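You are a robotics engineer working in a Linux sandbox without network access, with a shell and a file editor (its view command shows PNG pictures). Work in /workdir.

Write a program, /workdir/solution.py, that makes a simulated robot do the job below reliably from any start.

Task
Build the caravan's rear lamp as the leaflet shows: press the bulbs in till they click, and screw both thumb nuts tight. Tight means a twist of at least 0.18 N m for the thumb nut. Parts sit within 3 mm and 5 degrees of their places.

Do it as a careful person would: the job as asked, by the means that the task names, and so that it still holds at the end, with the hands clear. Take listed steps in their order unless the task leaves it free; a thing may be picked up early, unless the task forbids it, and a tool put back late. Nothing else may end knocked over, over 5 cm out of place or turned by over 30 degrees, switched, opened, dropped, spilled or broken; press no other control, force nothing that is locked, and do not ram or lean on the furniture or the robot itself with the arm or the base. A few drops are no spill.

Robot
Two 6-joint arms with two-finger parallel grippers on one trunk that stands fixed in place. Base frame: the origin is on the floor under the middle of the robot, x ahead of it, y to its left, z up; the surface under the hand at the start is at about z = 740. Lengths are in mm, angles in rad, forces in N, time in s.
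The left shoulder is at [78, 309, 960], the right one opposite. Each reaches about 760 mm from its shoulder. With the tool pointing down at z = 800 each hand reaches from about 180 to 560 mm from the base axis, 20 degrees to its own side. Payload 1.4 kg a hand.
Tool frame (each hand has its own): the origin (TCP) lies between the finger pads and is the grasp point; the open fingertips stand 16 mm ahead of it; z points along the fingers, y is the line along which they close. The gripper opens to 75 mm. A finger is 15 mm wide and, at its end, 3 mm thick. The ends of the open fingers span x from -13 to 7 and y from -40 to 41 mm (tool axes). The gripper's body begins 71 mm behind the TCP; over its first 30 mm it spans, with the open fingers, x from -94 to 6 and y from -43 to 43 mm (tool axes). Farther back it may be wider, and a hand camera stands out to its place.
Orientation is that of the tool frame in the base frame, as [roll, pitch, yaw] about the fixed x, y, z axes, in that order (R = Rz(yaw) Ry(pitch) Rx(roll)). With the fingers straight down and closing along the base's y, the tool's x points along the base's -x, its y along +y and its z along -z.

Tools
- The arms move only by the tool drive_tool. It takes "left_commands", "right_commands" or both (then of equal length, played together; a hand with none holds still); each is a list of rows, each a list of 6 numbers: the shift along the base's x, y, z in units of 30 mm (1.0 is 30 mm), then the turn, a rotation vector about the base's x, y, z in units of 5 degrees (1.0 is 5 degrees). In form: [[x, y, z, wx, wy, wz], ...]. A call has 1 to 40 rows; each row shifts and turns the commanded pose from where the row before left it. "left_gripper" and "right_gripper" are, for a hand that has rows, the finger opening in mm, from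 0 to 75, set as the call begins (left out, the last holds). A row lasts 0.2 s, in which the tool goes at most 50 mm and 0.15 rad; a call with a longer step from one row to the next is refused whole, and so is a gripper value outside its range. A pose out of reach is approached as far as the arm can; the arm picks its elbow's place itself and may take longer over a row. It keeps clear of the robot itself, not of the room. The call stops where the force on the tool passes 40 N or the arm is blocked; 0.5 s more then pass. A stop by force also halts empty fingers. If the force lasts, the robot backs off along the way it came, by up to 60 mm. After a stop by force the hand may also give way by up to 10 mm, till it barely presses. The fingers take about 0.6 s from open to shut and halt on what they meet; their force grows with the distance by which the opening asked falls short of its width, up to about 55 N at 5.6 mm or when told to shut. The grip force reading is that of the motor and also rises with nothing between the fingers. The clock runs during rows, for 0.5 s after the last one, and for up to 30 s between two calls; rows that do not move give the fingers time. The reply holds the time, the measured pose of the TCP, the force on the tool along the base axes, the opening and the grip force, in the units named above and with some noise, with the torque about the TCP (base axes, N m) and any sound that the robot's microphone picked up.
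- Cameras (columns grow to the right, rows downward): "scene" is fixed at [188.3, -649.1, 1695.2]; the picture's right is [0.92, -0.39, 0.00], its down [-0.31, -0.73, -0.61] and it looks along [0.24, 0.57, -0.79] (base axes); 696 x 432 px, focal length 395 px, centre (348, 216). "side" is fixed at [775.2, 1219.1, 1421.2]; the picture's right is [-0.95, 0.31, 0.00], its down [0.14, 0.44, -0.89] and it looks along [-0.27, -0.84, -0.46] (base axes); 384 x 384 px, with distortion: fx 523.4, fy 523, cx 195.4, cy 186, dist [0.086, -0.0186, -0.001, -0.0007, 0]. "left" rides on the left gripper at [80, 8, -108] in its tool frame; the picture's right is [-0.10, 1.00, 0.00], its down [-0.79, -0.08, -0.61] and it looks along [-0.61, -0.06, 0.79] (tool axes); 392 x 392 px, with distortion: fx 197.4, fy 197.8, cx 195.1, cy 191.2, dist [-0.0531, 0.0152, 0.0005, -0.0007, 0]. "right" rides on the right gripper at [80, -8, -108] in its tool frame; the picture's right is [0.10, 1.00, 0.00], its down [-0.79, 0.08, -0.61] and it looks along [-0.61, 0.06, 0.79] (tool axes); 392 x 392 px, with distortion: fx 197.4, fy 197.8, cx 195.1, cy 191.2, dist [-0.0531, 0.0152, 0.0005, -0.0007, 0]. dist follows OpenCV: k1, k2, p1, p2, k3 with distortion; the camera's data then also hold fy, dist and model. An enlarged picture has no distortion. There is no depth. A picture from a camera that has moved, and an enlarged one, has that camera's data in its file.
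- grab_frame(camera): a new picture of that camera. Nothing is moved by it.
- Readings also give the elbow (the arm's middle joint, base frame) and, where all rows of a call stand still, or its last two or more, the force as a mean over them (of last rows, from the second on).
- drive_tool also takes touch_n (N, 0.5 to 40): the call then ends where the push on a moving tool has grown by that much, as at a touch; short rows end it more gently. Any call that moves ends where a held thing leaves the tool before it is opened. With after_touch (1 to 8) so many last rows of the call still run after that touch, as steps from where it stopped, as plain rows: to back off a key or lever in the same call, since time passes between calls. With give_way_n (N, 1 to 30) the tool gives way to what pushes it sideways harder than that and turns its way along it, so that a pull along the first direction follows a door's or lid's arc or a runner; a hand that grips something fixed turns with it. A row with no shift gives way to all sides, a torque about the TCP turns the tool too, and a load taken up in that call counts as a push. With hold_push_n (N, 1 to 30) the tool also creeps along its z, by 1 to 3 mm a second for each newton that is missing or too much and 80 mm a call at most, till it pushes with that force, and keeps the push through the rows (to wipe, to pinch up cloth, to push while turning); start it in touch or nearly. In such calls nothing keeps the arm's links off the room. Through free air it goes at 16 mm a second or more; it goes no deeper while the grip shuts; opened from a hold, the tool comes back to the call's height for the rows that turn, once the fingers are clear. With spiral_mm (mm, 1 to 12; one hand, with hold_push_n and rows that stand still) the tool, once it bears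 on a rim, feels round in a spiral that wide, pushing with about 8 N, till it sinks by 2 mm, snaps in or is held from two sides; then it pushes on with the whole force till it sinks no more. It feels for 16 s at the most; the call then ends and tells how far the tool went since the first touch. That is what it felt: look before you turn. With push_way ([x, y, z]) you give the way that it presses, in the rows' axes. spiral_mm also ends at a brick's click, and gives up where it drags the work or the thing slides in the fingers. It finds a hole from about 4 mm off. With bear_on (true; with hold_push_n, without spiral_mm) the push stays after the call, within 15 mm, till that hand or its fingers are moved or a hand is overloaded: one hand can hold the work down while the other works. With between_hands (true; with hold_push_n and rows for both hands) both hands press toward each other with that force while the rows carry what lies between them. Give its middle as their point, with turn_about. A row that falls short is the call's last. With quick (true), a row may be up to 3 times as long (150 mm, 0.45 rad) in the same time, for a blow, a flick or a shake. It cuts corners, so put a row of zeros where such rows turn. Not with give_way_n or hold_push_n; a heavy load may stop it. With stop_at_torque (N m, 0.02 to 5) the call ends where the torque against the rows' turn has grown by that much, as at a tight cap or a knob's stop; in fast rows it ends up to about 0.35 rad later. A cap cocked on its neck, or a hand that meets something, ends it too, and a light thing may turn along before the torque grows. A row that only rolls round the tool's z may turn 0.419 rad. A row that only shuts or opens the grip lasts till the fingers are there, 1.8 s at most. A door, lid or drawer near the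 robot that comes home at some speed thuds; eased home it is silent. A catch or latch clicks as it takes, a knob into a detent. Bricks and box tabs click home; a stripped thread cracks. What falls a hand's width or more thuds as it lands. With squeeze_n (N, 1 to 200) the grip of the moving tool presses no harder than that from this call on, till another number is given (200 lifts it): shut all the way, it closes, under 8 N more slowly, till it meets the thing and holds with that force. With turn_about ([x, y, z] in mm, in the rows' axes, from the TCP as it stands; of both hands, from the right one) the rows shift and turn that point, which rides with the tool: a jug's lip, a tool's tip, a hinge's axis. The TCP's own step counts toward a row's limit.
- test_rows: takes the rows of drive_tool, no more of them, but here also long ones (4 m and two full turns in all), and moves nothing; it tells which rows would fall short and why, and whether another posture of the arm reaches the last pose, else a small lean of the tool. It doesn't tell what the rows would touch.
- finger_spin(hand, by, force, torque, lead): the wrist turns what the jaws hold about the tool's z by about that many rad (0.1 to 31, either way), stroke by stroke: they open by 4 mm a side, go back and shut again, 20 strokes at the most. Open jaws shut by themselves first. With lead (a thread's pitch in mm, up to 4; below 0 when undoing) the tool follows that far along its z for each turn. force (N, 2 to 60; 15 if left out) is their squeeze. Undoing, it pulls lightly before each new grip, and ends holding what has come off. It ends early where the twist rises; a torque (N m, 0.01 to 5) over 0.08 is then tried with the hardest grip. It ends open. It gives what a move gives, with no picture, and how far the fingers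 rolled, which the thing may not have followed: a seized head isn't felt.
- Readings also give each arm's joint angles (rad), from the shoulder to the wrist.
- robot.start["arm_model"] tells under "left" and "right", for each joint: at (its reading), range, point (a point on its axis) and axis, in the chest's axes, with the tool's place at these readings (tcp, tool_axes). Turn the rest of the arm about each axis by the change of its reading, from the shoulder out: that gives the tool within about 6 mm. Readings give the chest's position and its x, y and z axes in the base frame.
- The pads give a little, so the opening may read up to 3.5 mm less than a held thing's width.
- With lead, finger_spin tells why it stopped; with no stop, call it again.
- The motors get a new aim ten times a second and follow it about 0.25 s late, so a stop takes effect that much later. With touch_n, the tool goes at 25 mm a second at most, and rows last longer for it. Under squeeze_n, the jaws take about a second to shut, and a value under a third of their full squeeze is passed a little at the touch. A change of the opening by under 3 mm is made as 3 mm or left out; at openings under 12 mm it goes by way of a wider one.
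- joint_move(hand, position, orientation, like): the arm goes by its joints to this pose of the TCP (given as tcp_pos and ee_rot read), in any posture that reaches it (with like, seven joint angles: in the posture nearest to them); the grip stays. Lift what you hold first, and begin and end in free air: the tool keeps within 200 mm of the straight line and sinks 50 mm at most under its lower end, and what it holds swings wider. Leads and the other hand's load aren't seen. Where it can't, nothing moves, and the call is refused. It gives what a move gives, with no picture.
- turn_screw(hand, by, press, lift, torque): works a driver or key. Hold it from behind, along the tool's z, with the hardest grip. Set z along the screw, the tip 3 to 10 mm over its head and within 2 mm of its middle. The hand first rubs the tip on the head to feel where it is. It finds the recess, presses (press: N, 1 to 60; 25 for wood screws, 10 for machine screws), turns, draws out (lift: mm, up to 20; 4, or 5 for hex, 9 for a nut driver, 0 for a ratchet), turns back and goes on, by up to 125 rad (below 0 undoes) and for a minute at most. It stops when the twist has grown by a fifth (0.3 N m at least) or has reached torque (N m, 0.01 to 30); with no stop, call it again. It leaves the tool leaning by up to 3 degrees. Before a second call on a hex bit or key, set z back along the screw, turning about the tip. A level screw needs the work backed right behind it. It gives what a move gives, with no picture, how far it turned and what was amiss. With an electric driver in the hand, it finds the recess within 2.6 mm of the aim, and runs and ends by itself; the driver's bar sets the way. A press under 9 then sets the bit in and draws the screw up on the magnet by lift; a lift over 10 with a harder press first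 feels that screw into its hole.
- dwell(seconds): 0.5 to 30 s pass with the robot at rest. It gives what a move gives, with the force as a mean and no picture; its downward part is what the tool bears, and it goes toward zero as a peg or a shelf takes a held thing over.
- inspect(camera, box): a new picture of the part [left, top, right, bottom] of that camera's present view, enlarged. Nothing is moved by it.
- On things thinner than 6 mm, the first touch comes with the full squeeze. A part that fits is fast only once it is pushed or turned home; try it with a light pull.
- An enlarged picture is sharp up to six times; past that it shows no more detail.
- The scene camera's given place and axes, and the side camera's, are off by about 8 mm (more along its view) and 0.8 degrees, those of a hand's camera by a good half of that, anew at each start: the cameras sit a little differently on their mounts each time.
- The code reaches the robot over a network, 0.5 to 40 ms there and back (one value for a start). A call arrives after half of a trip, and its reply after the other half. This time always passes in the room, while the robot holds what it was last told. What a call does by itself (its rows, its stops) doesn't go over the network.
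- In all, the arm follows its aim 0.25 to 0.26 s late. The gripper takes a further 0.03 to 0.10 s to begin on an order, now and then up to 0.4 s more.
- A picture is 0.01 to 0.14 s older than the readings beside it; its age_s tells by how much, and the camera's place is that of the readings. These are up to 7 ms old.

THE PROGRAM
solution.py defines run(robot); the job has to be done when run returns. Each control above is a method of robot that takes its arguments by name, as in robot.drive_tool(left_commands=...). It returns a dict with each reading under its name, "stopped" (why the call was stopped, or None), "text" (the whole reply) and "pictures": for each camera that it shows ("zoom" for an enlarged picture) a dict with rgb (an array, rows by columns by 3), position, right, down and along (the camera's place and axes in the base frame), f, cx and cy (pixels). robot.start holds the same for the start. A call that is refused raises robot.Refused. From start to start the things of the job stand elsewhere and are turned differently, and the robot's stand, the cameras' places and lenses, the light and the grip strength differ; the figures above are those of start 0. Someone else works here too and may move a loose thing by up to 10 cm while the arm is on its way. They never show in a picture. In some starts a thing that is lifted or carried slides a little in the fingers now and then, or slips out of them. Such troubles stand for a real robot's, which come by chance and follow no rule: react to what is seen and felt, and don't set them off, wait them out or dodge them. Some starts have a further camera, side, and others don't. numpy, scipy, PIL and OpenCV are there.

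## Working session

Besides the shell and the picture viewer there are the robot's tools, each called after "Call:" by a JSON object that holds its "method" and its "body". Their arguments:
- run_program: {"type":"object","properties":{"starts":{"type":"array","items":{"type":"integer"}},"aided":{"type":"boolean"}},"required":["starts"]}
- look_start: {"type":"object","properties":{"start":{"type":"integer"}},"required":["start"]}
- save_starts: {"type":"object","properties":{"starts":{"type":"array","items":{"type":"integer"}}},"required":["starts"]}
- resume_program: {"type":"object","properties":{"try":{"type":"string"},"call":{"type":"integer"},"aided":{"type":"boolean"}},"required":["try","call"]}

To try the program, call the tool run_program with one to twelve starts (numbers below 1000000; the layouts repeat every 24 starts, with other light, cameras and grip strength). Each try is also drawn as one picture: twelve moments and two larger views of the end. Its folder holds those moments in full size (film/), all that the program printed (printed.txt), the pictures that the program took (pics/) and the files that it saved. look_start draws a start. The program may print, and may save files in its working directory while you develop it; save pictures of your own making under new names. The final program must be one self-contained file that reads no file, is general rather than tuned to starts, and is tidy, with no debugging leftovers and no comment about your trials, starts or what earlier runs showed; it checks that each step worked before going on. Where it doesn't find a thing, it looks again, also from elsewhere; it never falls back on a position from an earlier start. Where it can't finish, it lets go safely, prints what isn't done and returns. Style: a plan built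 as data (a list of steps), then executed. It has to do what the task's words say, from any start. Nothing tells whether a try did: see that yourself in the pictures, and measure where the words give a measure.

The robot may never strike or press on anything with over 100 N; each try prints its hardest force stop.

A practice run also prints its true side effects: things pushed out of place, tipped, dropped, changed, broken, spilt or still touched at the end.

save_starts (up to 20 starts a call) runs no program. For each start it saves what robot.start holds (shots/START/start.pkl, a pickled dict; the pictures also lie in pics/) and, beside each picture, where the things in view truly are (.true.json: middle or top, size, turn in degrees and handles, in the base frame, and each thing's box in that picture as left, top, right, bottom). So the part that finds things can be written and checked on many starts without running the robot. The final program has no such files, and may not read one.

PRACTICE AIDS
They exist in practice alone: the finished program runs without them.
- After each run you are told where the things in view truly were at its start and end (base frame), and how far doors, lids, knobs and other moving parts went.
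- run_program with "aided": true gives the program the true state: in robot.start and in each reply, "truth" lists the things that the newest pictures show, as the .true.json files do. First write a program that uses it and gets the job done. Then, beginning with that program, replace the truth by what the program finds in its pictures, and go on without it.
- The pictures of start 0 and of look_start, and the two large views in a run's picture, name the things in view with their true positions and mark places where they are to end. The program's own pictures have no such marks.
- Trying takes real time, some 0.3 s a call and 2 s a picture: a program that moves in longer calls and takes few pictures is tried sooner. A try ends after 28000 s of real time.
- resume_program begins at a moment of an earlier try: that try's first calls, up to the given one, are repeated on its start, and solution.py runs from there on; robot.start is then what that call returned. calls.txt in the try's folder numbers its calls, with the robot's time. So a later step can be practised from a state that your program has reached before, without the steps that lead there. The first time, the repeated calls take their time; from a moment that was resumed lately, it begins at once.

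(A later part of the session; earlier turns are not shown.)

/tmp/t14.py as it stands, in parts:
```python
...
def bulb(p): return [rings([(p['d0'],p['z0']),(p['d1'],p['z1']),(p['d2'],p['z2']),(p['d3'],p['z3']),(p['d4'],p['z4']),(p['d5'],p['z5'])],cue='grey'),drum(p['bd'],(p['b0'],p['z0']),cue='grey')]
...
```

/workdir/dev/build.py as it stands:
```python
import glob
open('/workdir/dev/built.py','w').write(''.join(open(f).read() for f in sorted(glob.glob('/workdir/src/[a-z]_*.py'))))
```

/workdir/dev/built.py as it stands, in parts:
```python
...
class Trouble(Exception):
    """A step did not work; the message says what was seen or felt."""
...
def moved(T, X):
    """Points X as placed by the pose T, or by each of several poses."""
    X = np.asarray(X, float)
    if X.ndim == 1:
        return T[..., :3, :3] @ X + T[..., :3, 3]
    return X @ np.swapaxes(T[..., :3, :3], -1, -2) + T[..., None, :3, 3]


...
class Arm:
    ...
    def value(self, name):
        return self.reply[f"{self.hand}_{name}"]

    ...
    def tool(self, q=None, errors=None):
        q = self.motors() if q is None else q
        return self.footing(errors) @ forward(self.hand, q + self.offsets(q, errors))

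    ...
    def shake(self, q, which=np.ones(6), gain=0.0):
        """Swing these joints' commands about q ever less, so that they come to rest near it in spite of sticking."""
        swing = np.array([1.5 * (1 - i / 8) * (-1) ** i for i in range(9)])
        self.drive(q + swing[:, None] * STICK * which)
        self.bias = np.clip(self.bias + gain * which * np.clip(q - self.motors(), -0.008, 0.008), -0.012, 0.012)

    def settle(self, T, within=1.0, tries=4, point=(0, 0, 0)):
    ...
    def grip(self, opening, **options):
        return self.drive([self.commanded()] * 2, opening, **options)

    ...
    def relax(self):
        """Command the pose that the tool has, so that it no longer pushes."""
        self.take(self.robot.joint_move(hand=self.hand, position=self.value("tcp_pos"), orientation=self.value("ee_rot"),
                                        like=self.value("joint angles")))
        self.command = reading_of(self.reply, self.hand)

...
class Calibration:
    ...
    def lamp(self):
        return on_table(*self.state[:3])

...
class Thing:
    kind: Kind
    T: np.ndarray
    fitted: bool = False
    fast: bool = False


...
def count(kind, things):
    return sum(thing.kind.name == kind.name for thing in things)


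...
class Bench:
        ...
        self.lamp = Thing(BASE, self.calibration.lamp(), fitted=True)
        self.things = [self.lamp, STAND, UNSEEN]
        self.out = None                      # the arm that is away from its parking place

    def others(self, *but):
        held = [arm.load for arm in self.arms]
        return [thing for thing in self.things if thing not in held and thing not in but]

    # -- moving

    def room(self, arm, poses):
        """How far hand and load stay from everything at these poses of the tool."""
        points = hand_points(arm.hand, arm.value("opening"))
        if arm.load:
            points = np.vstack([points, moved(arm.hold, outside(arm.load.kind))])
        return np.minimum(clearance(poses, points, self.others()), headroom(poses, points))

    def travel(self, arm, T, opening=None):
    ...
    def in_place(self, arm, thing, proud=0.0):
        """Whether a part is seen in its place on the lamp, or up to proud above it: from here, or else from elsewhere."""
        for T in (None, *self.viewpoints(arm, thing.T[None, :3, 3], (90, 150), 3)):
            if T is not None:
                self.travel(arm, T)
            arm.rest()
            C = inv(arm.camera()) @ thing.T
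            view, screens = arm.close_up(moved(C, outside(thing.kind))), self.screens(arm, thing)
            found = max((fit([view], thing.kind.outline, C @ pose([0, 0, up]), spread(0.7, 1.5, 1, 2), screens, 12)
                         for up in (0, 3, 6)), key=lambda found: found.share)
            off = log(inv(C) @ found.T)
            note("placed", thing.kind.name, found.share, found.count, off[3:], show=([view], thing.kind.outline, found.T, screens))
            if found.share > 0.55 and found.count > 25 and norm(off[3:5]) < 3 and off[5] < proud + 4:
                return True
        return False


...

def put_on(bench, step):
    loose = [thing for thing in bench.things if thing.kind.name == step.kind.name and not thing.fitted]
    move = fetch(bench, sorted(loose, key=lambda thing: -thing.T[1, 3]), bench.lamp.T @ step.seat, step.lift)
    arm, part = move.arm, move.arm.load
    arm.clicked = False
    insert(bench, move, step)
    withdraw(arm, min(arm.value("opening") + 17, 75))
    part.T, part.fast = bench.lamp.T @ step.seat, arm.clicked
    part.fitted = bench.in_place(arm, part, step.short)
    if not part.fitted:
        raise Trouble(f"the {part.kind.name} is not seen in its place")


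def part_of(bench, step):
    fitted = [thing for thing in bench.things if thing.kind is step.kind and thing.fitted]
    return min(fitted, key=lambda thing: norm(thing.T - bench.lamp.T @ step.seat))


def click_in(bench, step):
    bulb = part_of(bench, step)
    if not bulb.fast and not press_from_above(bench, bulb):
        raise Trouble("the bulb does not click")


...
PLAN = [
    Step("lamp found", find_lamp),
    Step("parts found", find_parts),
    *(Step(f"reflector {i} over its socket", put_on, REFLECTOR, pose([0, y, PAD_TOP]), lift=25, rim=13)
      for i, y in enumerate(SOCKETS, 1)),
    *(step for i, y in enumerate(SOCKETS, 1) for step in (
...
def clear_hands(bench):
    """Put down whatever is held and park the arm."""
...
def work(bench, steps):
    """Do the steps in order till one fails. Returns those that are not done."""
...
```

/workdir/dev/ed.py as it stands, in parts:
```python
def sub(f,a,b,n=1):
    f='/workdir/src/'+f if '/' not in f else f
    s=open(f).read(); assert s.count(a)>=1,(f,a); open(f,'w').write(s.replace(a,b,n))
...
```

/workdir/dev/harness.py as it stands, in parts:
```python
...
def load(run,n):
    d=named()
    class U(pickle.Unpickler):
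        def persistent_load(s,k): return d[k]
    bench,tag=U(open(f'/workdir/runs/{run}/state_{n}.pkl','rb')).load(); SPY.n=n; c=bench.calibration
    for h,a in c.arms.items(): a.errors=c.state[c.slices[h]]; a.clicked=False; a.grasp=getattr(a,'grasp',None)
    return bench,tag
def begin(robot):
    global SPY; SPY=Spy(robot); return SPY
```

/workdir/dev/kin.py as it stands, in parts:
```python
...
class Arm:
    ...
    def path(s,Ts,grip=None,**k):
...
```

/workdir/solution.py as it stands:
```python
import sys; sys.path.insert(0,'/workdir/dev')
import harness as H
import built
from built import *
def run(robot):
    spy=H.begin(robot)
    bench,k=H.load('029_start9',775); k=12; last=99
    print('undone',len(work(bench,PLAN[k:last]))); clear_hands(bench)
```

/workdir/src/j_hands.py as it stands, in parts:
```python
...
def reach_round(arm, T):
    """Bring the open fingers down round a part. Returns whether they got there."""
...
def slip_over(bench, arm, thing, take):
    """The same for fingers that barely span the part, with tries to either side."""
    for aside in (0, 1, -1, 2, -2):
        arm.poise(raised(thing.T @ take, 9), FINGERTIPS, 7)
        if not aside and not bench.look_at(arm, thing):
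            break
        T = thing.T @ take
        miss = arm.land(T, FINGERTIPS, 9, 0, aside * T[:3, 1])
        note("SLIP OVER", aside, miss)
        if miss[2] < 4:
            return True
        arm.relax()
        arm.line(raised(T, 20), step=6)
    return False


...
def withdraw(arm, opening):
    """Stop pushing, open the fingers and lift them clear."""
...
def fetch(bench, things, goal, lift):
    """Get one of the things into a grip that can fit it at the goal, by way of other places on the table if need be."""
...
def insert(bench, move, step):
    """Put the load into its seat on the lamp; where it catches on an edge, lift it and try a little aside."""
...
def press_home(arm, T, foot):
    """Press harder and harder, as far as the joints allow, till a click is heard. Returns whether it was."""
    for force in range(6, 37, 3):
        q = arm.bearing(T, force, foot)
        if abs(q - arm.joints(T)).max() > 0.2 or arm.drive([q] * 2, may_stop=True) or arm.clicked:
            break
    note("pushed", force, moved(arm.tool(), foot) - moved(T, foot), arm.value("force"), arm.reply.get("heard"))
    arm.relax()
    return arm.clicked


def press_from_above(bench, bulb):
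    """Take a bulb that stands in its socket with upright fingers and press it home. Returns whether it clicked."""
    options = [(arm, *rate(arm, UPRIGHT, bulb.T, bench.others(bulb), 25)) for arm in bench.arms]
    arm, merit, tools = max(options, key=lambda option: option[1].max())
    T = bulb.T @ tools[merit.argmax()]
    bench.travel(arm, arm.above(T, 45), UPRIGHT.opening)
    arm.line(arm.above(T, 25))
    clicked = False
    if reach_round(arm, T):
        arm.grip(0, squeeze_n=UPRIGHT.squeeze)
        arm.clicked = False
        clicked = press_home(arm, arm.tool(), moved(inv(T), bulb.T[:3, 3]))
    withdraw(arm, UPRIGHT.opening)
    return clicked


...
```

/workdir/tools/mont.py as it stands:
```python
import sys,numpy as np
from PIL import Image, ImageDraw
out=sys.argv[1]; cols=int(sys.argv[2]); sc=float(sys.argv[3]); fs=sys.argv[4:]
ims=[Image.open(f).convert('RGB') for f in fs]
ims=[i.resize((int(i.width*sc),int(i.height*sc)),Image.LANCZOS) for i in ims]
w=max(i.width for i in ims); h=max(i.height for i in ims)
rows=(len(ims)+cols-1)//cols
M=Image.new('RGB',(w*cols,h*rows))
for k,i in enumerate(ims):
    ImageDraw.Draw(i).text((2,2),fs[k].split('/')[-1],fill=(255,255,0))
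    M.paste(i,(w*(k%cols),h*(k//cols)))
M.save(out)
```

View /tmp/m.png

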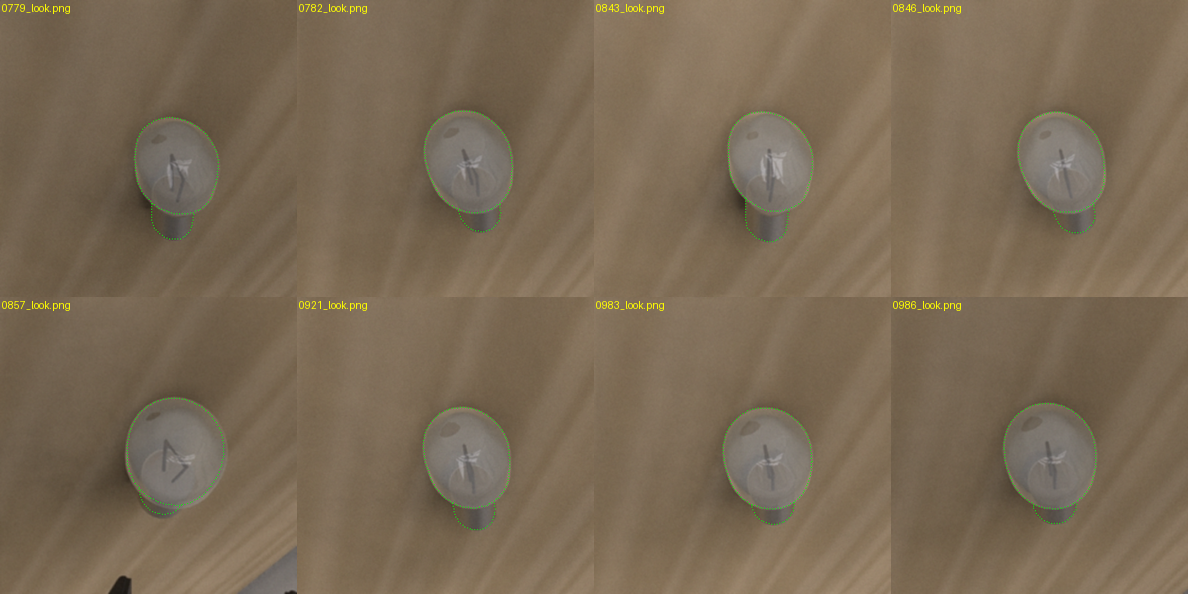

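```bash
cd /workdir && cat dev/ed.py && cat dev/mk.py && cat > /tmp/e1.py <<'EOF'
from ed import *
sub('d_arm','''        """Swing these joints' commands about q ever less, so that they come to rest near it in spite of sticking."""
''','''        """Swing these joints' commands about q ever less, so that they come to rest near it in spite of sticking.

        A nearly straight elbow is left out: its torque would be read as a large force on the tool."""
        which = which * [1, 1, q[2] > LOW[2], 1, 1, 1]
''')
sub('j_hands','''    """Take a bulb that stands in its socket with upright fingers and press it home. Returns whether it clicked."""''',
 '''    """Take a bulb that stands in its socket with upright fingers and press it home."""''')
sub('j_hands','''    clicked = False
    if reach_round(arm, T):
        arm.grip(0, squeeze_n=UPRIGHT.squeeze)
        arm.clicked = False
        clicked = press_home(arm, arm.tool(), moved(inv(T), bulb.T[:3, 3]))
    withdraw(arm, UPRIGHT.opening)
    return clicked
''','''    if reach_round(arm, T):
        arm.grip(0, squeeze_n=UPRIGHT.squeeze)
        press_home(arm, arm.tool(), moved(inv(T), bulb.T[:3, 3]))
    withdraw(arm, min(arm.value("opening") + 10, UPRIGHT.opening))
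''')
sub('j_hands','''till a click is heard. Returns whether it was."""''','''till a click is heard."""''')
sub('j_hands','''    arm.relax()
    return arm.clicked
''','')
sub('k_job','''def put_on(bench, step):
    loose = [thing for thing in bench.things if thing.kind.name == step.kind.name and not thing.fitted]
    move = fetch(bench, sorted(loose, key=lambda thing: -thing.T[1, 3]), bench.lamp.T @ step.seat, step.lift)
    arm, part = move.arm, move.arm.load
    arm.clicked = False
    insert(bench, move, step)
    withdraw(arm, min(arm.value("opening") + 17, 75))
    part.T, part.fast = bench.lamp.T @ step.seat, arm.clicked
''','''def put_on(bench, step):
    if count(step.kind, bench.things) < step.kind.number:       # a part that left the fingers may stand in the seat
        part = Thing(step.kind, bench.lamp.T @ step.seat, fitted=True)
        bench.things.append(part)
        if bench.in_place(bench.out or bench.arms[0], part, step.short):
            return
        bench.things.remove(part)
    loose = [thing for thing in bench.things if thing.kind.name == step.kind.name and not thing.fitted]
    move = fetch(bench, sorted(loose, key=lambda thing: -thing.T[1, 3]), bench.lamp.T @ step.seat, step.lift)
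    arm, part = move.arm, move.arm.load
    for hand in bench.arms:
        hand.clicked = False
    insert(bench, move, step)
    withdraw(arm, min(arm.value("opening") + 17, 75))
    part.T = bench.lamp.T @ step.seat
''')
sub('k_job','''    bulb = part_of(bench, step)
    if not bulb.fast and not press_from_above(bench, bulb):
        raise Trouble("the bulb does not click")
''','''    if not bench.clicked():
        press_from_above(bench, part_of(bench, step))
    if not bench.clicked():
        raise Trouble("the bulb does not click")
''')
sub('i_bench','''    # -- moving
''','''    def clicked(self):
        """Whether a click has been heard since the last part was brought to the lamp."""
        return any(arm.clicked for arm in self.arms)

    # -- moving
''')
sub('f_kit','''    fast: bool = False
''','')
EOF
PYTHONPATH=dev python /tmp/e1.py && grep -n "fast" src/*.py
```

```text
def sub(f,a,b,n=1):
    f='/workdir/src/'+f if '/' not in f else f
    s=open(f).read(); assert s.count(a)>=1,(f,a); open(f,'w').write(s.replace(a,b,n))
def cut(f,a,b,new):
    f='/workdir/src/'+f; s=open(f).read(); i=s.index(a); j=s.index(b,i) if b else len(s); open(f,'w').write(s[:i]+new+s[j:])
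# usage: mk.py            -> whole run ;  mk.py RUN N [first step] [last step] -> resume from a checkpoint
import sys,shutil,time,subprocess
subprocess.run(['python','/workdir/dev/build.py']); a=sys.argv[1:]
s="import sys; sys.path.insert(0,'/workdir/dev')\nimport harness as H\nimport built\nfrom built import *\ndef run(robot):\n    spy=H.begin(robot)\n"
if a: s+=f"    bench,k=H.load('{a[0]}',{a[1]}); k={a[2] if len(a)>2 else 'k'}; last={a[3] if len(a)>3 else 99}\n    print('undone',len(work(bench,PLAN[k:last]))); clear_hands(bench)\n"
else: s+="    built.run(spy)\n"
open('/workdir/solution.py','w').write(s)Traceback (most recent call last):
  File "/tmp/e1.py", line 2, in <module>
    sub('d_arm','''        """Swing these joints' commands about q ever less, so that they come to rest near it in spite of sticking."""
    ~~~^^^^^^^^^^^^^^^^^^^^^^^^^^^^^^^^^^^^^^^^^^^^^^^^^^^^^^^^^^^^^^^^^^^^^^^^^^^^^^^^^^^^^^^^^^^^^^^^^^^^^^^^^^^^^^^^^^^^^^^^^^^^^^^^^
    ''','''        """Swing these joints' commands about q ever less, so that they come to rest near it in spite of sticking.
    ^^^^^^^^^^^^^^^^^^^^^^^^^^^^^^^^^^^^^^^^^^^^^^^^^^^^^^^^^^^^^^^^^^^^^^^^^^^^^^^^^^^^^^^^^^^^^^^^^^^^^^^^^^^^^^^^^^^^^^^^^
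    ...<2 lines>...
            which = which * [1, 1, q[2] > LOW[2], 1, 1, 1]
            ^^^^^^^^^^^^^^^^^^^^^^^^^^^^^^^^^^^^^^^^^^^^^^
    ''')
    ^^^^
  File "/workdir/dev/ed.py", line 3, in sub
    s=open(f).read(); assert s.count(a)>=1,(f,a); open(f,'w').write(s.replace(a,b,n))
      ~~~~^^^
FileNotFoundError: [Errno 2] No such file or directory: '/workdir/src/d_arm'
```

```bash
cd /workdir && sed -i "s#'/workdir/src/'+f if '/' not in f else f#'/workdir/src/'+f.removesuffix('.py')+'.py' if '/' not in f else f#; s#f='/workdir/src/'+f; s#f='/workdir/src/'+f.removesuffix('.py')+'.py'; s#" dev/ed.py && PYTHONPATH=dev python /tmp/e1.py && grep -n "fast" src/*.py; python dev/build.py; cat > solution.py <<'EOF'
import sys; sys.path.insert(0,'/workdir/dev')
import harness as H
import built
from built import *
def run(robot):
    spy=H.begin(robot)
    bench,k=H.load('029_start9',775); k=12
    def empty(i):
        step=PLAN[i]; part=Thing(step.kind,bench.lamp.T@step.seat,fitted=True); bench.things.append(part)
        print('EMPTY',step.words,bench.in_place(bench.out or bench.arms[0],part,step.short)); bench.things.remove(part)
    for i in (12,14,15,18,19,21): empty(i)
    print('undone',len(work(bench,PLAN[k:17])))
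    for i in (17,18): empty(i)
    clear_hands(bench)
EOF
python - <<'EOF'
import sys; sys.path.insert(0,'/workdir/dev')
import built
for i,s in enumerate(built.PLAN): print(i,s.words,end='; ')
EOF
```

```text
src/k_job.py:12:    short: float = 0.0           # how far short of its seat it may come to rest before it is fastened
0 lamp found; 1 parts found; 2 reflector 1 over its socket; 3 reflector 2 over its socket; 4 reflector 3 over its socket; 5 reflector 4 over its socket; 6 bulb 1 in its socket; 7 bulb 1 clicked home; 8 bulb 2 in its socket; 9 bulb 2 clicked home; 10 bulb 3 in its socket; 11 bulb 3 clicked home; 12 bulb 4 in its socket; 13 bulb 4 clicked home; 14 orange lens over bulb 1; 15 red lens over bulb 2; 16 white lens over bulb 3; 17 red lens over bulb 4; 18 frame over the lenses; 19 thumb nut 1 on its stud; 20 thumb nut 1 tight; 21 thumb nut 2 on its stud; 22 thumb nut 2 tight; 23 lamp looked over; 
```

Call:
{"method": "resume_program", "body": {"try": "029_start9", "call": 775}}

```text
start 9: the program ran to its end; ended at 1557 s after 297 calls; force stops 0; side effects: none; picture: runs/037_start9/film.png
truly, at the start (base frame, mm): lamp reflector middle [624.0, 456.0, 751.0], turned 50.0 degrees; orange lens middle [407.0, -455.0, 769.0], turned -109.0 degrees; lamp reflector middle [350.0, 231.0, 751.0], turned -147.0 degrees; red lens middle [420.0, 421.0, 769.0], turned 147.0 degrees; lamp reflector middle [388.0, 10.0, 751.0], turned 175.0 degrees; white lens middle [683.0, 319.0, 769.0], turned 164.0 degrees; lamp reflector middle [314.0, -105.0, 751.0], turned -83.0 degrees; red lens middle [529.0, -323.0, 769.0], turned 167.0 degrees; lens frame middle [625.0, 61.0, 746.0], turned -89.0 degrees; light bulb middle [639.0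, -231.0, 751.0], turned -77.0 degrees; light bulb middle [783.0, -395.0, 751.0], turned -59.0 degrees; light bulb middle [457.0, -254.0, 751.0], turned -69.0 degrees; light bulb middle [351.0, -174.0, 751.0], turned -146.0 degrees; thumb nut middle [375.0, 127.0, 748.0], turned 54.0 degrees; thumb nut middle [698.0, 417.0, 748.0], turned 62.0 degrees; bulb holder middle [540.0, -405.0, 748.0], turned -90.0 degrees
truly, at the end (base frame, mm): lamp reflector middle [496.0, 93.0, 776.0], turned -57.0 degrees; orange lens middle [495.0, 93.0, 789.0], turned 90.0 degrees; lamp reflector middle [494.0, 31.0, 776.0], turned 119.0 degrees; red lens middle [495.0, 31.0, 789.0], turned 90.0 degrees; lamp reflector middle [494.0, -30.0, 776.0], turned -94.0 degrees; white lens middle [495.0, -31.0, 789.0], turned 90.0 degrees; lamp reflector middle [495.0, -93.0, 776.0], turned 8.0 degrees; red lens middle [529.0, -323.0, 769.0], turned 167.0 degrees; lens frame middle [625.0, 61.0, 746.0], turned -89.0 degrees; light bulb middle [495.0, -31.0, 788.0], turned 143.0 degrees; light bulb middle [495.0, -93.0, 788.0], turned 150.0 degrees; light bulb middle [495.0, 31.0, 788.0], turned 150.0 degrees; light bulb middle [495.0, 93.0, 788.0], turned 170.0 degrees; thumb nut middle [375.0, 127.0, 748.0], turned 54.0 degrees; thumb nut middle [698.0, 417.0, 748.0], turned 62.0 degrees; bulb holder middle [540.0, -405.0, 748.0], turned -90.0 degrees
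EMPTY bulb 4 in its socket False
EMPTY orange lens over bulb 1 False
EMPTY red lens over bulb 2 False
EMPTY frame over the lenses True
EMPTY thumb nut 1 on its stud False
EMPTY thumb nut 2 on its stud False
undone 0
EMPTY red lens over bulb 4 False
EMPTY frame over the lenses False
```

```bash
cd /workdir; grep -E "placed" runs/037_start9/log.txt | cut -c1-90; grep -h "placed frame" runs/0*/log.txt | cut -c1-90; tools/sh 037_start9 850 960 "settle|travel|aim|placed|ways" 120 | head -30
```

```text
#777 1052s placed bulb 0.00 0 [-0.  0.  0.]
#780 1058s placed bulb 0.33 61 [ 0.2 -0.1  6.4]
#783 1063s placed bulb 0.40 54 [-0.1  1.8  1.1]
#786 1067s placed bulb 0.26 60 [ 0.6 -1.2  8.1]
#787 1067s placed orange lens 0.35 138 [0.5 0.9 5.1]
#790 1072s placed orange lens 0.46 194 [ 3.3  0.6 14.4]
#793 1077s placed orange lens 0.35 184 [-0.4 -0.2 -1.2]
#796 1085s placed orange lens 0.36 177 [-0.1 -1.2  0.6]
#797 1085s placed red lens 0.31 133 [-0.5  1.3  8.6]
#800 1089s placed red lens 0.31 155 [ 0.3 -1.7  3.6]
#803 1097s placed red lens 0.40 185 [0.7 0.3 5.1]
#806 1100s placed red lens 0.46 177 [ 0.4 -0.4  5.3]
#807 1100s placed frame 0.67 130 [ 0.   2.2 -5.5]
#808 1100s placed thumb nut 0.23 73 [-0.3 -0.8 -0.2]
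#811 1104s placed thumb nut 0.30 72 [-0.4  0.4 -2.3]
#814 1111s placed thumb nut 0.34 73 [-2.2 -0.2  0.3]
#817 1116s placed thumb nut 0.28 73 [-1.   0.  -0.6]
#818 1116s placed thumb nut 0.31 60 [-0.  -0.2  9.7]
#821 1122s placed thumb nut 0.21 71 [ 1.2 -0.1  1. ]
#824 1129s placed thumb nut 0.15 75 [-0.3  0.   3.2]
#827 1138s placed thumb nut 0.25 70 [0.9 1.4 3.2]
#900 1261s placed bulb 0.70 57 [-0.3 -0.9  2.5]
#955 1358s placed orange lens 0.76 160 [ 1.7 -3.4  2.7]
#958 1363s placed orange lens 0.77 198 [-0.1  0.   0.1]
#995 1424s placed red lens 0.99 97 [-0.4 -0.   0.2]
#1049 1502s placed white lens 0.95 81 [-1.1  1.1  1.7]
#1051 1503s placed red lens 0.23 65 [ 0.7  2.1 -2.9]
#1054 1511s placed red lens 0.30 159 [ 1.4 -1.5  5.6]
#1058 1522s placed red lens 0.25 166 [ 0.1 -1.6  1.3]
#1061 1527s placed red lens 0.23 69 [0.2 1.4 0.2]
#1062 1527s placed frame 0.28 66 [0.2 2.3 4.5]
#1065 1536s placed frame 0.40 217 [0.6 0.9 0.8]
#1068 1546s placed frame 0.51 87 [-0.9 -2.1  8.5]
#1071 1550s placed frame 0.45 49 [0.  3.1 2. ]
#807 1100s placed frame 0.67 130 [ 0.   2.2 -5.5]
#1062 1527s placed frame 0.28 66 [0.2 2.3 4.5]
#1065 1536s placed frame 0.40 217 [0.6 0.9 0.8]
#1068 1546s placed frame 0.51 87 [-0.9 -2.1  8.5]
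#1071 1550s placed frame 0.45 49 [0.  3.1 2. ]
#852 1184s move bulb [ 454.2 -286.   747.4] 1.66 right False 43 0.00 0.00
#855 1188s look bulb (0, array([3.1, 1.9, 0. ]))
#861 1201s reached [-1.2 -0.5 -1.5]
#862 1202s gripped 23.40 30.90 [ 0.5  0.1 -0.2]
#865 1204s load bulb 0.64 55 [-0.  -1.9  0. ] [-0.9  0.3 -0.6] 0.24 0.84
#867 1210s load bulb 0.52 55 [-0.   2.2  0. ] [-0.1  0.4  0.2] 0.32 0.63
#869 1214s set down [ 0.6 -0.8 -1.6]
#873 1218s move bulb [ 373.2 -201.2  747.4] 1.30 right True 43 18.00 63.00
#876 1228s look bulb (0, array([-2.4, -4. ,  0. ]))
#879 1234s reached [-0.7 -0.2 -0.5]
#880 1236s gripped 23.80 31.10 [ 0.  -0.1  0. ]
#883 1238s load bulb 0.55 68 [ 0.1  0.2 -0.6] [0.1 0.4 0.4] 0.39 0.68
#886 1245s load bulb 0.18 68 [ 0.3 -0.5 -0.4] [-0.1 -0.4  0. ] 0.13 0.71
#891 1249s lamp right 0.88 355 [ 0.7 -0.9 -1. ]
#894 1256s INSERT 0 [-1.2  0.2 -1.9] [1.0, 0.7, 2.3] [ -2.3  24.2  13.2  30.5 -14.1  -1.6]
#900 1261s CHECKPOINT 13
#907 1278s reached [-2.2 -1.7 -1.3]
#914 1285s HEARD snap
#914 1285s pushed 21 [ 1.   2.4 -8.6] [3.4, 1.7, 17.5] snap
#918 1290s CHECKPOINT 14
#918 1290s move orange lens [ 395.4 -453.1  740. ] 2.11 right True 75 32.00 32.00
#921 1299s look orange lens (0, array([-0.7, -2.3,  0. ]))
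#927 1311s reached [ 2.2 -0.6 -3. ]
#928 1313s gripped 55.40 23.10 [ 0.2 -0.7 -0.2]
#931 1315s load orange lens 0.84 160 [ 0.3  0.  -0.2] [0.6 0.8 0.1] 0.31 0.78
#935 1327s load orange lens 0.84 159 [ 0.1 -0.6 -0.1] [-0.2  0.1  0.2] 0.75 0.74
#940 1331s lamp right 0.80 232 [3.  2.8 0.5]
#949 1353s INSERT 0 [ 0.1  0.4 -1.4] [2.0, 1.5, 2.4] [  1.6  -9.   49.7 -12.4  21.9   2.7]
#958 1363s CHECKPOINT 15
#958 1363s move red lens [402.9 427.4 740. ] 2.49 left True 75 12.00 12.00
```

```bash
cd /workdir && cat > /tmp/e2.py <<'EOF'
from ed import *
sub('i_bench','norm(off[3:5]) < 3 and off[5] < proud + 4:','norm(off[3:5]) < 3 and -3.5 < off[5] < proud + 4:')
EOF
PYTHONPATH=dev python /tmp/e2.py && python dev/mk.py && cat solution.py
```

```text
import sys; sys.path.insert(0,'/workdir/dev')
import harness as H
import built
from built import *
def run(robot):
    spy=H.begin(robot)
    built.run(spy)
```

Call:
{"method": "run_program", "body": {"starts": [6,8,10,31]}}

```text
start 6: the program ran to its end; ended at 2244 s after 1303 calls; force stops 0; side effects: none; picture: runs/038_start6/film.png
truly, at the start (base frame, mm): lamp reflector middle [358.0, 183.0, 751.0], turned 26.0 degrees; orange lens middle [367.0, -260.0, 769.0], turned -21.0 degrees; lamp reflector middle [689.0, 555.0, 751.0], turned -45.0 degrees; red lens middle [365.0, 285.0, 769.0], turned 13.0 degrees; lamp reflector middle [606.0, -224.0, 751.0], turned 107.0 degrees; white lens middle [300.0, 581.0, 769.0], turned 145.0 degrees; lamp reflector middle [663.0, -381.0, 751.0], turned 57.0 degrees; red lens middle [558.0, -129.0, 769.0], turned -179.0 degrees; lens frame middle [664.0, 70.0, 746.0], turned -93.0 degrees; light bulb middle [326.0, -25.0, 751.0], turned 22.0 degrees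; light bulb middle [420.0, -405.0, 751.0], turned 174.0 degrees; light bulb middle [472.0, -238.0, 751.0], turned -75.0 degrees; light bulb middle [676.0, -225.0, 751.0], turned 73.0 degrees; thumb nut middle [479.0, 456.0, 748.0], turned -105.0 degrees; thumb nut middle [648.0, 458.0, 748.0], turned -131.0 degrees; bulb holder middle [540.0, -305.0, 748.0], turned -90.0 degrees
truly, at the end (base frame, mm): lamp reflector middle [494.0, 131.0, 776.0], turned -59.0 degrees; orange lens middle [495.0, 193.0, 789.0], turned -90.0 degrees; lamp reflector middle [495.0, 194.0, 776.0], turned 58.0 degrees; red lens middle [495.0, 131.0, 789.0], turned -90.0 degrees; white lens middle [495.0, 69.0, 789.0], turned -90.0 degrees; lamp reflector middle [495.0, 7.0, 776.0], turned -21.0 degrees; red lens middle [495.0, 8.0, 789.0], turned -90.0 degrees; lens frame middle [495.0, 100.0, 770.0], turned 90.0 degrees; light bulb middle [495.0, 193.0, 788.0], turned -158.0 degrees; light bulb middle [495.0, 131.0, 788.0], turned -160.0 degrees; light bulb middle [495.0, 7.0, 788.0], turned 134.0 degrees; thumb nut middle [495.0, -60.0, 784.0], turned 173.0 degrees; thumb nut middle [495.0, 260.0, 784.0], turned 114.0 degrees; bulb holder middle [540.0, -305.0, 748.0], turned -90.0 degrees
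frame over the lenses: the frame has slipped out of the fingers
frame over the lenses: the frame does not go into its seat
The lamp is built.

start 8: the program ran to its end; ended at 1762 s after 984 calls; force stops 0; side effects: none; picture: runs/038_start8/film.png
truly, at the start (base frame, mm): lamp reflector middle [503.0, 403.0, 751.0], turned -97.0 degrees; orange lens middle [356.0, -181.0, 769.0], turned 59.0 degrees; lamp reflector middle [442.0, 300.0, 751.0], turned -1.0 degrees; red lens middle [580.0, 379.0, 769.0], turned -8.0 degrees; lamp reflector middle [720.0, -171.0, 751.0], turned 30.0 degrees; white lens middle [322.0, 283.0, 769.0], turned 159.0 degrees; lamp reflector middle [478.0, -445.0, 751.0], turned -7.0 degrees; red lens middle [322.0, -297.0, 769.0], turned -15.0 degrees; lens frame middle [652.0, 101.0, 746.0], turned -93.0 degrees; light bulb middle [583.0, -468.0, 751.0], turned -72.0 degrees; light bulb middle [615.0, -257.0, 751.0], turned 76.0 degrees; light bulb middle [689.0, -268.0, 751.0], turned -59.0 degrees; light bulb middle [545.0, -165.0, 751.0], turned 108.0 degrees; thumb nut middle [455.0, 568.0, 748.0], turned -90.0 degrees; thumb nut middle [566.0, 244.0, 748.0], turned -180.0 degrees; bulb holder middle [540.0, -355.0, 748.0], turned -90.0 degrees
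truly, at the end (base frame, mm): lamp reflector middle [494.0, 143.0, 776.0], turned 71.0 degrees; orange lens middle [495.0, 143.0, 789.0], turned 90.0 degrees; lamp reflector middle [494.0, 81.0, 776.0], turned -82.0 degrees; red lens middle [495.0, 82.0, 789.0], turned -90.0 degrees; lamp reflector middle [494.0, 19.0, 776.0], turned -134.0 degrees; white lens middle [495.0, 19.0, 789.0], turned 90.0 degrees; lamp reflector middle [494.0, -43.0, 776.0], turned 79.0 degrees; red lens middle [495.0, -42.0, 789.0], turned 90.0 degrees; lens frame middle [496.0, 49.0, 770.0], turned -90.0 degrees; light bulb middle [495.0, -43.0, 788.0], turned -180.0 degrees; light bulb middle [495.0, 81.0, 788.0], turned 168.0 degrees; light bulb middle [495.0, 19.0, 788.0], turned 164.0 degrees; light bulb middle [495.0, 143.0, 788.0], turned -175.0 degrees; thumb nut middle [495.0, 210.0, 784.0], turned 86.0 degrees; thumb nut middle [495.0, -110.0, 784.0], turned 89.0 degrees; bulb holder middle [540.0, -355.0, 748.0], turned -90.0 degrees
The lamp is built.

start 10: the program ran to its end; ended at 2070 s after 1219 calls; force stops 0; side effects: none; picture: runs/038_start10/film.png
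truly, at the start (base frame, mm): lamp reflector middle [429.0, 377.0, 751.0], turned 151.0 degrees; orange lens middle [289.0, -100.0, 769.0], turned -1.0 degrees; lamp reflector middle [396.0, 186.0, 751.0], turned -36.0 degrees; red lens middle [371.0, 8.0, 769.0], turned -125.0 degrees; lamp reflector middle [690.0, -352.0, 751.0], turned -58.0 degrees; white lens middle [719.0, 401.0, 769.0], turned 40.0 degrees; lamp reflector middle [361.0, -555.0, 751.0], turned 1.0 degrees; red lens middle [461.0, -344.0, 769.0], turned -97.0 degrees; lens frame middle [680.0, -78.0, 746.0], turned 80.0 degrees; light bulb middle [332.0, -453.0, 751.0], turned -162.0 degrees; light bulb middle [534.0, -275.0, 751.0], turned -21.0 degrees; light bulb middle [274.0, -314.0, 751.0], turned -9.0 degrees; light bulb middle [297.0, -218.0, 751.0], turned -147.0 degrees; thumb nut middle [602.0, 213.0, 748.0], turned -65.0 degrees; thumb nut middle [502.0, 250.0, 748.0], turned 33.0 degrees; bulb holder middle [540.0, -455.0, 748.0], turned -90.0 degrees
truly, at the end (base frame, mm): lamp reflector middle [496.0, 43.0, 776.0], turned 60.0 degrees; orange lens middle [495.0, 43.0, 789.0], turned -90.0 degrees; lamp reflector middle [495.0, -18.0, 776.0], turned -121.0 degrees; red lens middle [495.0, -19.0, 789.0], turned -90.0 degrees; lamp reflector middle [495.0, -80.0, 776.0], turned 33.0 degrees; white lens middle [495.0, -81.0, 789.0], turned 90.0 degrees; lamp reflector middle [495.0, -142.0, 776.0], turned 101.0 degrees; red lens middle [495.0, -143.0, 789.0], turned -90.0 degrees; lens frame middle [495.0, -50.0, 770.0], turned 90.0 degrees; light bulb middle [495.0, -143.0, 788.0], turned -170.0 degrees; light bulb middle [495.0, -19.0, 788.0], turned -146.0 degrees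; light bulb middle [495.0, -81.0, 788.0], turned -177.0 degrees; thumb nut middle [495.0, -210.0, 784.0], turned -150.0 degrees; thumb nut middle [495.0, 110.0, 784.0], turned -70.0 degrees; bulb holder middle [540.0, -455.0, 748.0], turned -90.0 degrees
frame over the lenses: the frame does not go into its seat
The lamp is built.

start 31: the program ran to its end; ended at 2266 s after 1360 calls; force stops 0; side effects: none; picture: runs/038_start31/film.png
truly, at the start (base frame, mm): lamp reflector middle [547.0, 208.0, 751.0], turned 118.0 degrees; orange lens middle [318.0, -190.0, 769.0], turned -166.0 degrees; lamp reflector middle [316.0, 39.0, 751.0], turned 140.0 degrees; red lens middle [462.0, 289.0, 769.0], turned -12.0 degrees; lamp reflector middle [350.0, -437.0, 751.0], turned -57.0 degrees; white lens middle [269.0, 177.0, 769.0], turned -35.0 degrees; lamp reflector middle [436.0, -320.0, 751.0], turned 90.0 degrees; red lens middle [605.0, -571.0, 769.0], turned -86.0 degrees; lens frame middle [632.0, -49.0, 746.0], turned -84.0 degrees; light bulb middle [625.0, -382.0, 751.0], turned -15.0 degrees; light bulb middle [577.0, -271.0, 751.0], turned 61.0 degrees; light bulb middle [728.0, -309.0, 751.0], turned 62.0 degrees; light bulb middle [679.0, -446.0, 751.0], turned 46.0 degrees; thumb nut middle [513.0, 398.0, 748.0], turned 97.0 degrees; thumb nut middle [698.0, 257.0, 748.0], turned -36.0 degrees; bulb holder middle [540.0, -455.0, 748.0], turned -90.0 degrees
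truly, at the end (base frame, mm): lamp reflector middle [495.0, 43.0, 776.0], turned 27.0 degrees; orange lens middle [495.0, 43.0, 789.0], turned -90.0 degrees; lamp reflector middle [495.0, -18.0, 776.0], turned -167.0 degrees; red lens middle [495.0, -19.0, 789.0], turned -90.0 degrees; lamp reflector middle [494.0, -143.0, 776.0], turned 31.0 degrees; white lens middle [495.0, -81.0, 789.0], turned -90.0 degrees; lamp reflector middle [495.0, -82.0, 776.0], turned -179.0 degrees; red lens middle [495.0, -143.0, 789.0], turned 90.0 degrees; lens frame middle [495.0, -51.0, 770.0], turned 90.0 degrees; light bulb middle [495.0, -143.0, 788.0], turned -136.0 degrees; thumb nut middle [495.0, 110.0, 784.0], turned -7.0 degrees; thumb nut middle [495.0, -210.0, 784.0], turned -142.0 degrees; bulb holder middle [540.0, -455.0, 748.0], turned -90.0 degrees
bulb 2 in its socket: the bulb does not go into its seat
The lamp is built.
```

```bash
cd /workdir; for r in 038_start6 038_start10; do echo == $r; grep -n -E "TROUBLE|CHECKPOINT (18|19)" runs/$r/log.txt | cut -c1-100; done; a=$(grep -m1 "CHECKPOINT 18" runs/038_start6/log.txt | cut -d' ' -f1 | tr -d '#'); b=$(grep -m1 "CHECKPOINT 19" runs/038_start6/log.txt | cut -d' ' -f1 | tr -d '#'); tools/sh 038_start6 $a $b "settle|travel|aim|ways|lamp|survey" 130
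```

```text
== 038_start6
407:#707 1118s CHECKPOINT 18
421:#721 1153s TROUBLE frame over the lenses the frame has slipped out of the fingers
437:#771 1200s CHECKPOINT 18
534:#919 1464s TROUBLE frame over the lenses the frame does not go into its seat
553:#979 1531s CHECKPOINT 18
595:#1040 1640s CHECKPOINT 19
== 038_start10
422:#727 1118s CHECKPOINT 18
518:#870 1337s TROUBLE frame over the lenses the frame does not go into its seat
537:#930 1405s CHECKPOINT 18
572:#981 1495s CHECKPOINT 19
#707 1118s placed red lens 0.92 175 [0.1 0.3 0.2]
#707 1118s CHECKPOINT 18
#707 1118s move frame [663.3  70.5 740. ] 1.57 right False 60 48.00 False
#710 1124s look frame (0, array([-1.9,  0.1,  0. ]))
#716 1137s reached [0.6 1.4 3.4]
#717 1139s gripped 36.80 26.10 [-2.8  2.5 -0.1]
#720 1141s load frame 0.32 179 [-1.1  0.8  0.6] [-2.   0.8 -1.5] 0.10 0.37
#721 1153s STOPPED row 17 (right hand): the held thing left the tool
#721 1153s TROUBLE frame over the lenses the frame has slipped out of the fingers
#771 1200s CHECKPOINT 18
#771 1200s move frame [562.6 -38.9 740. ] 2.29 right False 73 4.00 4.00
#775 1214s look frame (0, array([-1.7, -3.3,  0. ]))
#780 1224s reached [ 0.9 -0.5  0.2]
#781 1225s gripped 55.40 55.10 [-0.   0.2  0. ]
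#784 1228s load frame 0.42 225 [  1.8 -16.4   1.4] [-2.8  0.6 -2.2] 0.10 0.40
#786 1233s load frame 0.78 217 [ 0.5 -7.4  0.3] [ 2.2 -0.1 -3.6] 0.59 0.94
#788 1237s set down [-0.7  2.   3.3]
#792 1242s move frame [341.9 299.8 740. ] 2.25 left True 75 0.00 0.00
#797 1257s look frame (0, array([-0.6,  0.9,  0. ]))
#802 1262s look frame (0, array([0.6, 1.1, 0. ]))
#808 1276s SLIP OVER 0 [-0.7 -1.1  0.3]
#809 1277s gripped 71.00 55.40 [0.1 0.3 0.4]
#812 1280s load frame 0.98 228 [ 0.5  0.1 -0.2] [ 0.4 -0.1 -0.6] 0.73 0.99
#816 1292s load frame 0.88 228 [ 0.3 -0.   0. ] [0.2 0.1 0. ] 0.88 0.92
#824 1306s INSERT 0 [-11.1   1.8  51.4] [-3.6, 1.0, 20.0] [  11.2  112.9   63.1 -158.2   22.9   17.2]
#827 1308s load frame 0.81 226 [ 0.6 -0.7  0.1] [ 0.2  0.  -0.5] 0.74 0.91
#841 1335s INSERT 1 [-9.3  4.9 51.3] [-3.9, 0.4, 21.7] [   1.   118.2   52.9 -148.4   20.1   22.8]
#844 1337s load frame 0.83 229 [ 0.9 -0.5  0.1] [ 0.2  0.  -1.1] 0.59 0.93
#858 1365s INSERT 2 [-9.3  2.1 52.1] [-3.8, 0.9, 20.8] [   1.4  120.    55.3 -147.2    4.    26.5]
#861 1367s load frame 0.82 229 [0.7 0.  0. ] [ 0.3  0.2 -0.4] 0.82 0.94
#875 1395s INSERT 3 [-7.8  1.2 52.3] [-1.1, -2.1, 23.7] [   8.2  115.4   64.  -148.9   22.2   19.9]
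#878 1396s load frame 0.84 229 [1.1 0.2 0.1] [ 0.2  0.2 -0.7] 0.71 0.95
#890 1419s INSERT 4 [-8.6  2.6 52.2] [-1.5, -1.4, 23.9] [   6.9  124.5   46.8 -139.8   20.    14.8]
#893 1421s load frame 0.82 231 [0.8 0.1 0.1] [ 0.2  0.2 -0.7] 0.73 0.94
#900 1433s INSERT 5 [-8.3  3.  52.1] [-3.3, 1.0, 23.0] [   3.3  115.2   63.5 -152.6   19.5   15.6]
#903 1435s load frame 0.83 228 [ 0.8 -0.   0.1] [ 0.3  0.2 -0.8] 0.80 0.94
#917 1462s INSERT 6 [-8.2  2.1 52. ] [-0.9, -2.1, 23.7] [   5.9  117.5   59.2 -147.8    8.    17.4]
#919 1464s TROUBLE frame over the lenses the frame does not go into its seat
#923 1475s load frame 0.99 232 [0.9 0.2 0.1] [ 0.2  0.2 -0.8] 0.87 0.98
#925 1479s set down [ 3.4 -1.2  0.2]
#979 1531s CHECKPOINT 18
#979 1531s move frame [357.1  30.5 740. ] 2.25 left True 75 0.00 0.00
#982 1543s look frame (0, array([1.2, 1.1, 0. ]))
#987 1548s look frame (0, array([-0.4, -0.5,  0. ]))
#996 1569s SLIP OVER 0 [ 0.9 -1.3  1. ]
#997 1570s gripped 71.00 54.70 [0.5 0.5 0.1]
#1000 1572s load frame 0.98 231 [0.4 0.1 0.1] [ 0.2 -0.1 -0.7] 0.91 0.98
#1003 1577s load frame 0.82 230 [ 0.1 -0.  -0. ] [ 0.2  0.1 -0. ] 0.82 0.92
#1017 1605s INSERT 0 [-9.2  2.1 52.2] [-2.5, 0.4, 21.1] [   5.6  116.3   61.2 -151.3   16.8   17.6]
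#1020 1607s load frame 0.80 231 [ 0.5  0.3 -0. ] [ 0.1  0.  -0.6] 0.71 0.92
#1034 1634s INSERT 1 [-0.2  2.1 -3.4] [0.6, -1.0, 4.0] [  4.1  17.   24.9 -14.5  34.2   7.6]
#1040 1640s placed frame 0.96 64 [-0.   1.  -1.3]
#1040 1640s CHECKPOINT 19
#1040 1640s move thumb nut [646.9 460.2 740. ] 1.77 left True 46 32.00 32.00
```

```bash
cd /workdir && for r in runs/02[79]_start* runs/038_start*; do echo -n "$r: "; awk '/move frame/{f=1} /move thumb/{f=0} f&&/move frame/{h=$0} f&&/INSERT/{printf "%s:%s ", $4, ($0 ~ / (4|5)[0-9]\.[0-9]? ?\] \[/ ? "x" : "ok")}' $r/log.txt; echo; done; tools/sh 038_start6 812 845 "settle|travel|ways|survey" 130; ls runs/038_start6/o | awk -F_ '$1>=812 && $1<=845' | tr '\n' ' '
```

```text
runs/027_start1: 0:ok 
runs/027_start2: 
runs/027_start3: 
runs/027_start4: 0:ok 
runs/029_start11: 0:x 1:ok 
runs/029_start5: 0:ok 
runs/029_start7: 0:ok 
runs/029_start9: 
runs/038_start10: 0:ok 1:ok 2:ok 3:ok 4:x 5:x 6:x 0:ok 
runs/038_start31: 0:ok 
runs/038_start6: 0:x 1:x 2:x 3:x 4:x 5:x 6:x 0:x 1:ok 
runs/038_start8: 0:ok 
#812 1280s load frame 0.98 228 [ 0.5  0.1 -0.2] [ 0.4 -0.1 -0.6] 0.73 0.99
#816 1292s load frame 0.88 228 [ 0.3 -0.   0. ] [0.2 0.1 0. ] 0.88 0.92
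#821 1296s lamp left 0.53 175 [ 0.5  0.5 -0. ]
#821 1296s aim 0 [2.9 2.8] 7.12
#822 1299s aim 1 [1.4 0.2] 10.12
#823 1301s aim 2 [0.4 0.1] 11.42
#824 1306s INSERT 0 [-11.1   1.8  51.4] [-3.6, 1.0, 20.0] [  11.2  112.9   63.1 -158.2   22.9   17.2]
#827 1308s load frame 0.81 226 [ 0.6 -0.7  0.1] [ 0.2  0.  -0.5] 0.74 0.91
#832 1312s lamp left 0.44 193 [ 0.6 -0.1 -0.1]
#832 1312s aim 0 [2.8 0.6] 7.17
#833 1315s aim 1 [2.9 0.6] 7.07
#834 1317s aim 2 [2.3 0.4] 7.37
#835 1320s aim 3 [2.2 0.3] 7.48
#836 1322s aim 4 [2.3 0.3] 7.58
#837 1324s aim 5 [2.2 0. ] 7.68
#838 1326s aim 6 [1.  0.2] 8.89
#839 1329s aim 7 [1.3 0.2] 8.69
#841 1335s INSERT 1 [-9.3  4.9 51.3] [-3.9, 0.4, 21.7] [   1.   118.2   52.9 -148.4   20.1   22.8]
#844 1337s load frame 0.83 229 [ 0.9 -0.5  0.1] [ 0.2  0.  -1.1] 0.59 0.93
0812_load.pkl 0812_load.png 0816_load.pkl 0816_load.png 0821_lamp.png 0827_load.pkl 0827_load.png 0832_lamp.png 0844_load.pkl 0844_load.png 
```

```bash
cd /workdir && tools/sh 038_start10 727 985 "settle|travel|aim|ways|lamp|survey|load" 130
```

```text
#727 1118s placed red lens 0.95 169 [-0.  -0.2 -0.3]
#727 1118s CHECKPOINT 18
#727 1118s move frame [682.5 -54.3 740. ] 1.81 right False 73 32.00 32.00
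#730 1127s look frame (0, array([ 2.9, -5.3,  0. ]))
#735 1137s reached [0.1 0.3 0.9]
#736 1139s gripped 55.00 56.10 [ 0.2 -0.3  0.4]
#743 1153s set down [ 0.3 -0.7 -0.3]
#747 1157s move frame [358.3 -95.  740. ] 2.04 right True 75 16.00 16.00
#750 1164s look frame (0, array([-1. ,  0.1,  0. ]))
#755 1170s look frame (0, array([0.7, 0.4, 0. ]))
#758 1176s SLIP OVER 0 [ 0.2  0.7 -0. ]
#759 1178s gripped 71.00 55.80 [-0.2  0.1  0.2]
#779 1212s INSERT 0 [ 0.5  3.5 22.5] [0.4, 2.0, 12.9] [ -1.4  57.9  56.2 -57.5   6.6  -2.4]
#796 1232s INSERT 1 [ 0.9  1.2 31.1] [-2.2, -0.9, 15.6] [ -2.7  81.6  46.9 -66.7  -6.7   9.6]
#813 1252s INSERT 2 [-0.9  1.5 31. ] [-1.6, -1.0, 14.9] [ -2.7  82.9  46.8 -72.9   9.6  12.2]
#816 1255s SLID 0.97 0.51 [ 9.2  0.6 14.9]
#825 1271s INSERT 3 [2.7 4.8 8.2] [3.1, 0.6, 9.1] [ 4.  41.2 27.   2.9 39.9 -3.9]
#828 1275s SLID 0.95 0.56 [-14.2  -0.6 -13.9]
#836 1289s INSERT 4 [ 0.4 14.5 44.3] [-1.7, -3.0, 15.3] [  7.5 104.4  37.1 -37.5  99.9 -24.9]
#853 1310s INSERT 5 [ 6.2  6.5 52.6] [-2.3, -4.7, 21.3] [ 13.9 118.6  56.9 -69.3  53.7 -13.3]
#868 1335s INSERT 6 [ 1.6  9.8 40.4] [-3.9, -2.9, 18.6] [  0.1  98.   47.1 -54.9  68.9  -1.5]
#870 1337s TROUBLE frame over the lenses the frame does not go into its seat
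#876 1354s set down [3.5 2.5 5.9]
#930 1405s CHECKPOINT 18
#930 1405s move frame [ 468.  -280.6  740. ] 2.03 right True 75 16.00 16.00
#934 1414s look frame (0, array([ 1.4, -0.4,  0. ]))
#939 1420s look frame (0, array([1.1, 0.1, 0. ]))
#948 1441s SLIP OVER 0 [4.6 0.4 5.1]
#961 1467s SLIP OVER 1 [ 0.9 -0.3  2.6]
#962 1468s gripped 71.00 55.20 [-0.1 -0.1  0.5]
#975 1490s INSERT 0 [ 0.1 -0.1  0.6] [-6.6, -3.4, 2.7] [ 3.1 31.8 19.3 -5.   9.2  1.2]
#981 1495s placed frame 0.92 52 [0.  1.7 2.4]
#981 1495s CHECKPOINT 19
#981 1495s move thumb nut [492.1 264.  740. ] 2.22 left True 46 0.00 0.00
#985 1506s look thumb nut (0, array([0.4, 1.1, 0. ]))
```

```bash
cd /workdir && ls runs/038_start10/o | awk -F_ '$1>=760 && $1<=830' | grep png | tr '\n' ' '; python tools/mont.py /tmp/m.png 4 1.0 runs/038_start6/o/0816_load.png runs/038_start6/o/0821_lamp.png runs/038_start6/o/0827_load.png runs/038_start6/o/0832_lamp.png $(ls runs/038_start10/o/*.png | awk -F/ '{n=substr($4,1,4)+0} n>=765 && n<=816' | head -8); grep -E "lamp (left|right)" runs/038_start10/log.txt | awk '{n=substr($1,2)+0} n>760 && n<980' | cut -c1-70
```

```text
0762_load.png 0765_load.png 0770_lamp.png 0782_load.png 0787_lamp.png 0799_load.png 0804_lamp.png 0816_load.png 0821_lamp.png 0828_load.png #770 1189s lamp right 1.00 9 [0.4 0.1 0.1]
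#787 1220s lamp right 1.00 6 [0.  0.1 0.2]
#804 1240s lamp right 0.00 2 [0.  0.1 0.1]
#821 1260s lamp right 0.97 116 [-0.5 -0.  -0.1]
#833 1279s lamp right 0.89 114 [-0.4 -0.  -0.1]
#844 1296s lamp right 0.97 118 [0.  0.2 0.2]
#861 1316s lamp right 0.97 108 [-0.8  0.5  0.3]
#973 1483s lamp right 1.00 10 [0.2 0.2 0.2]
```

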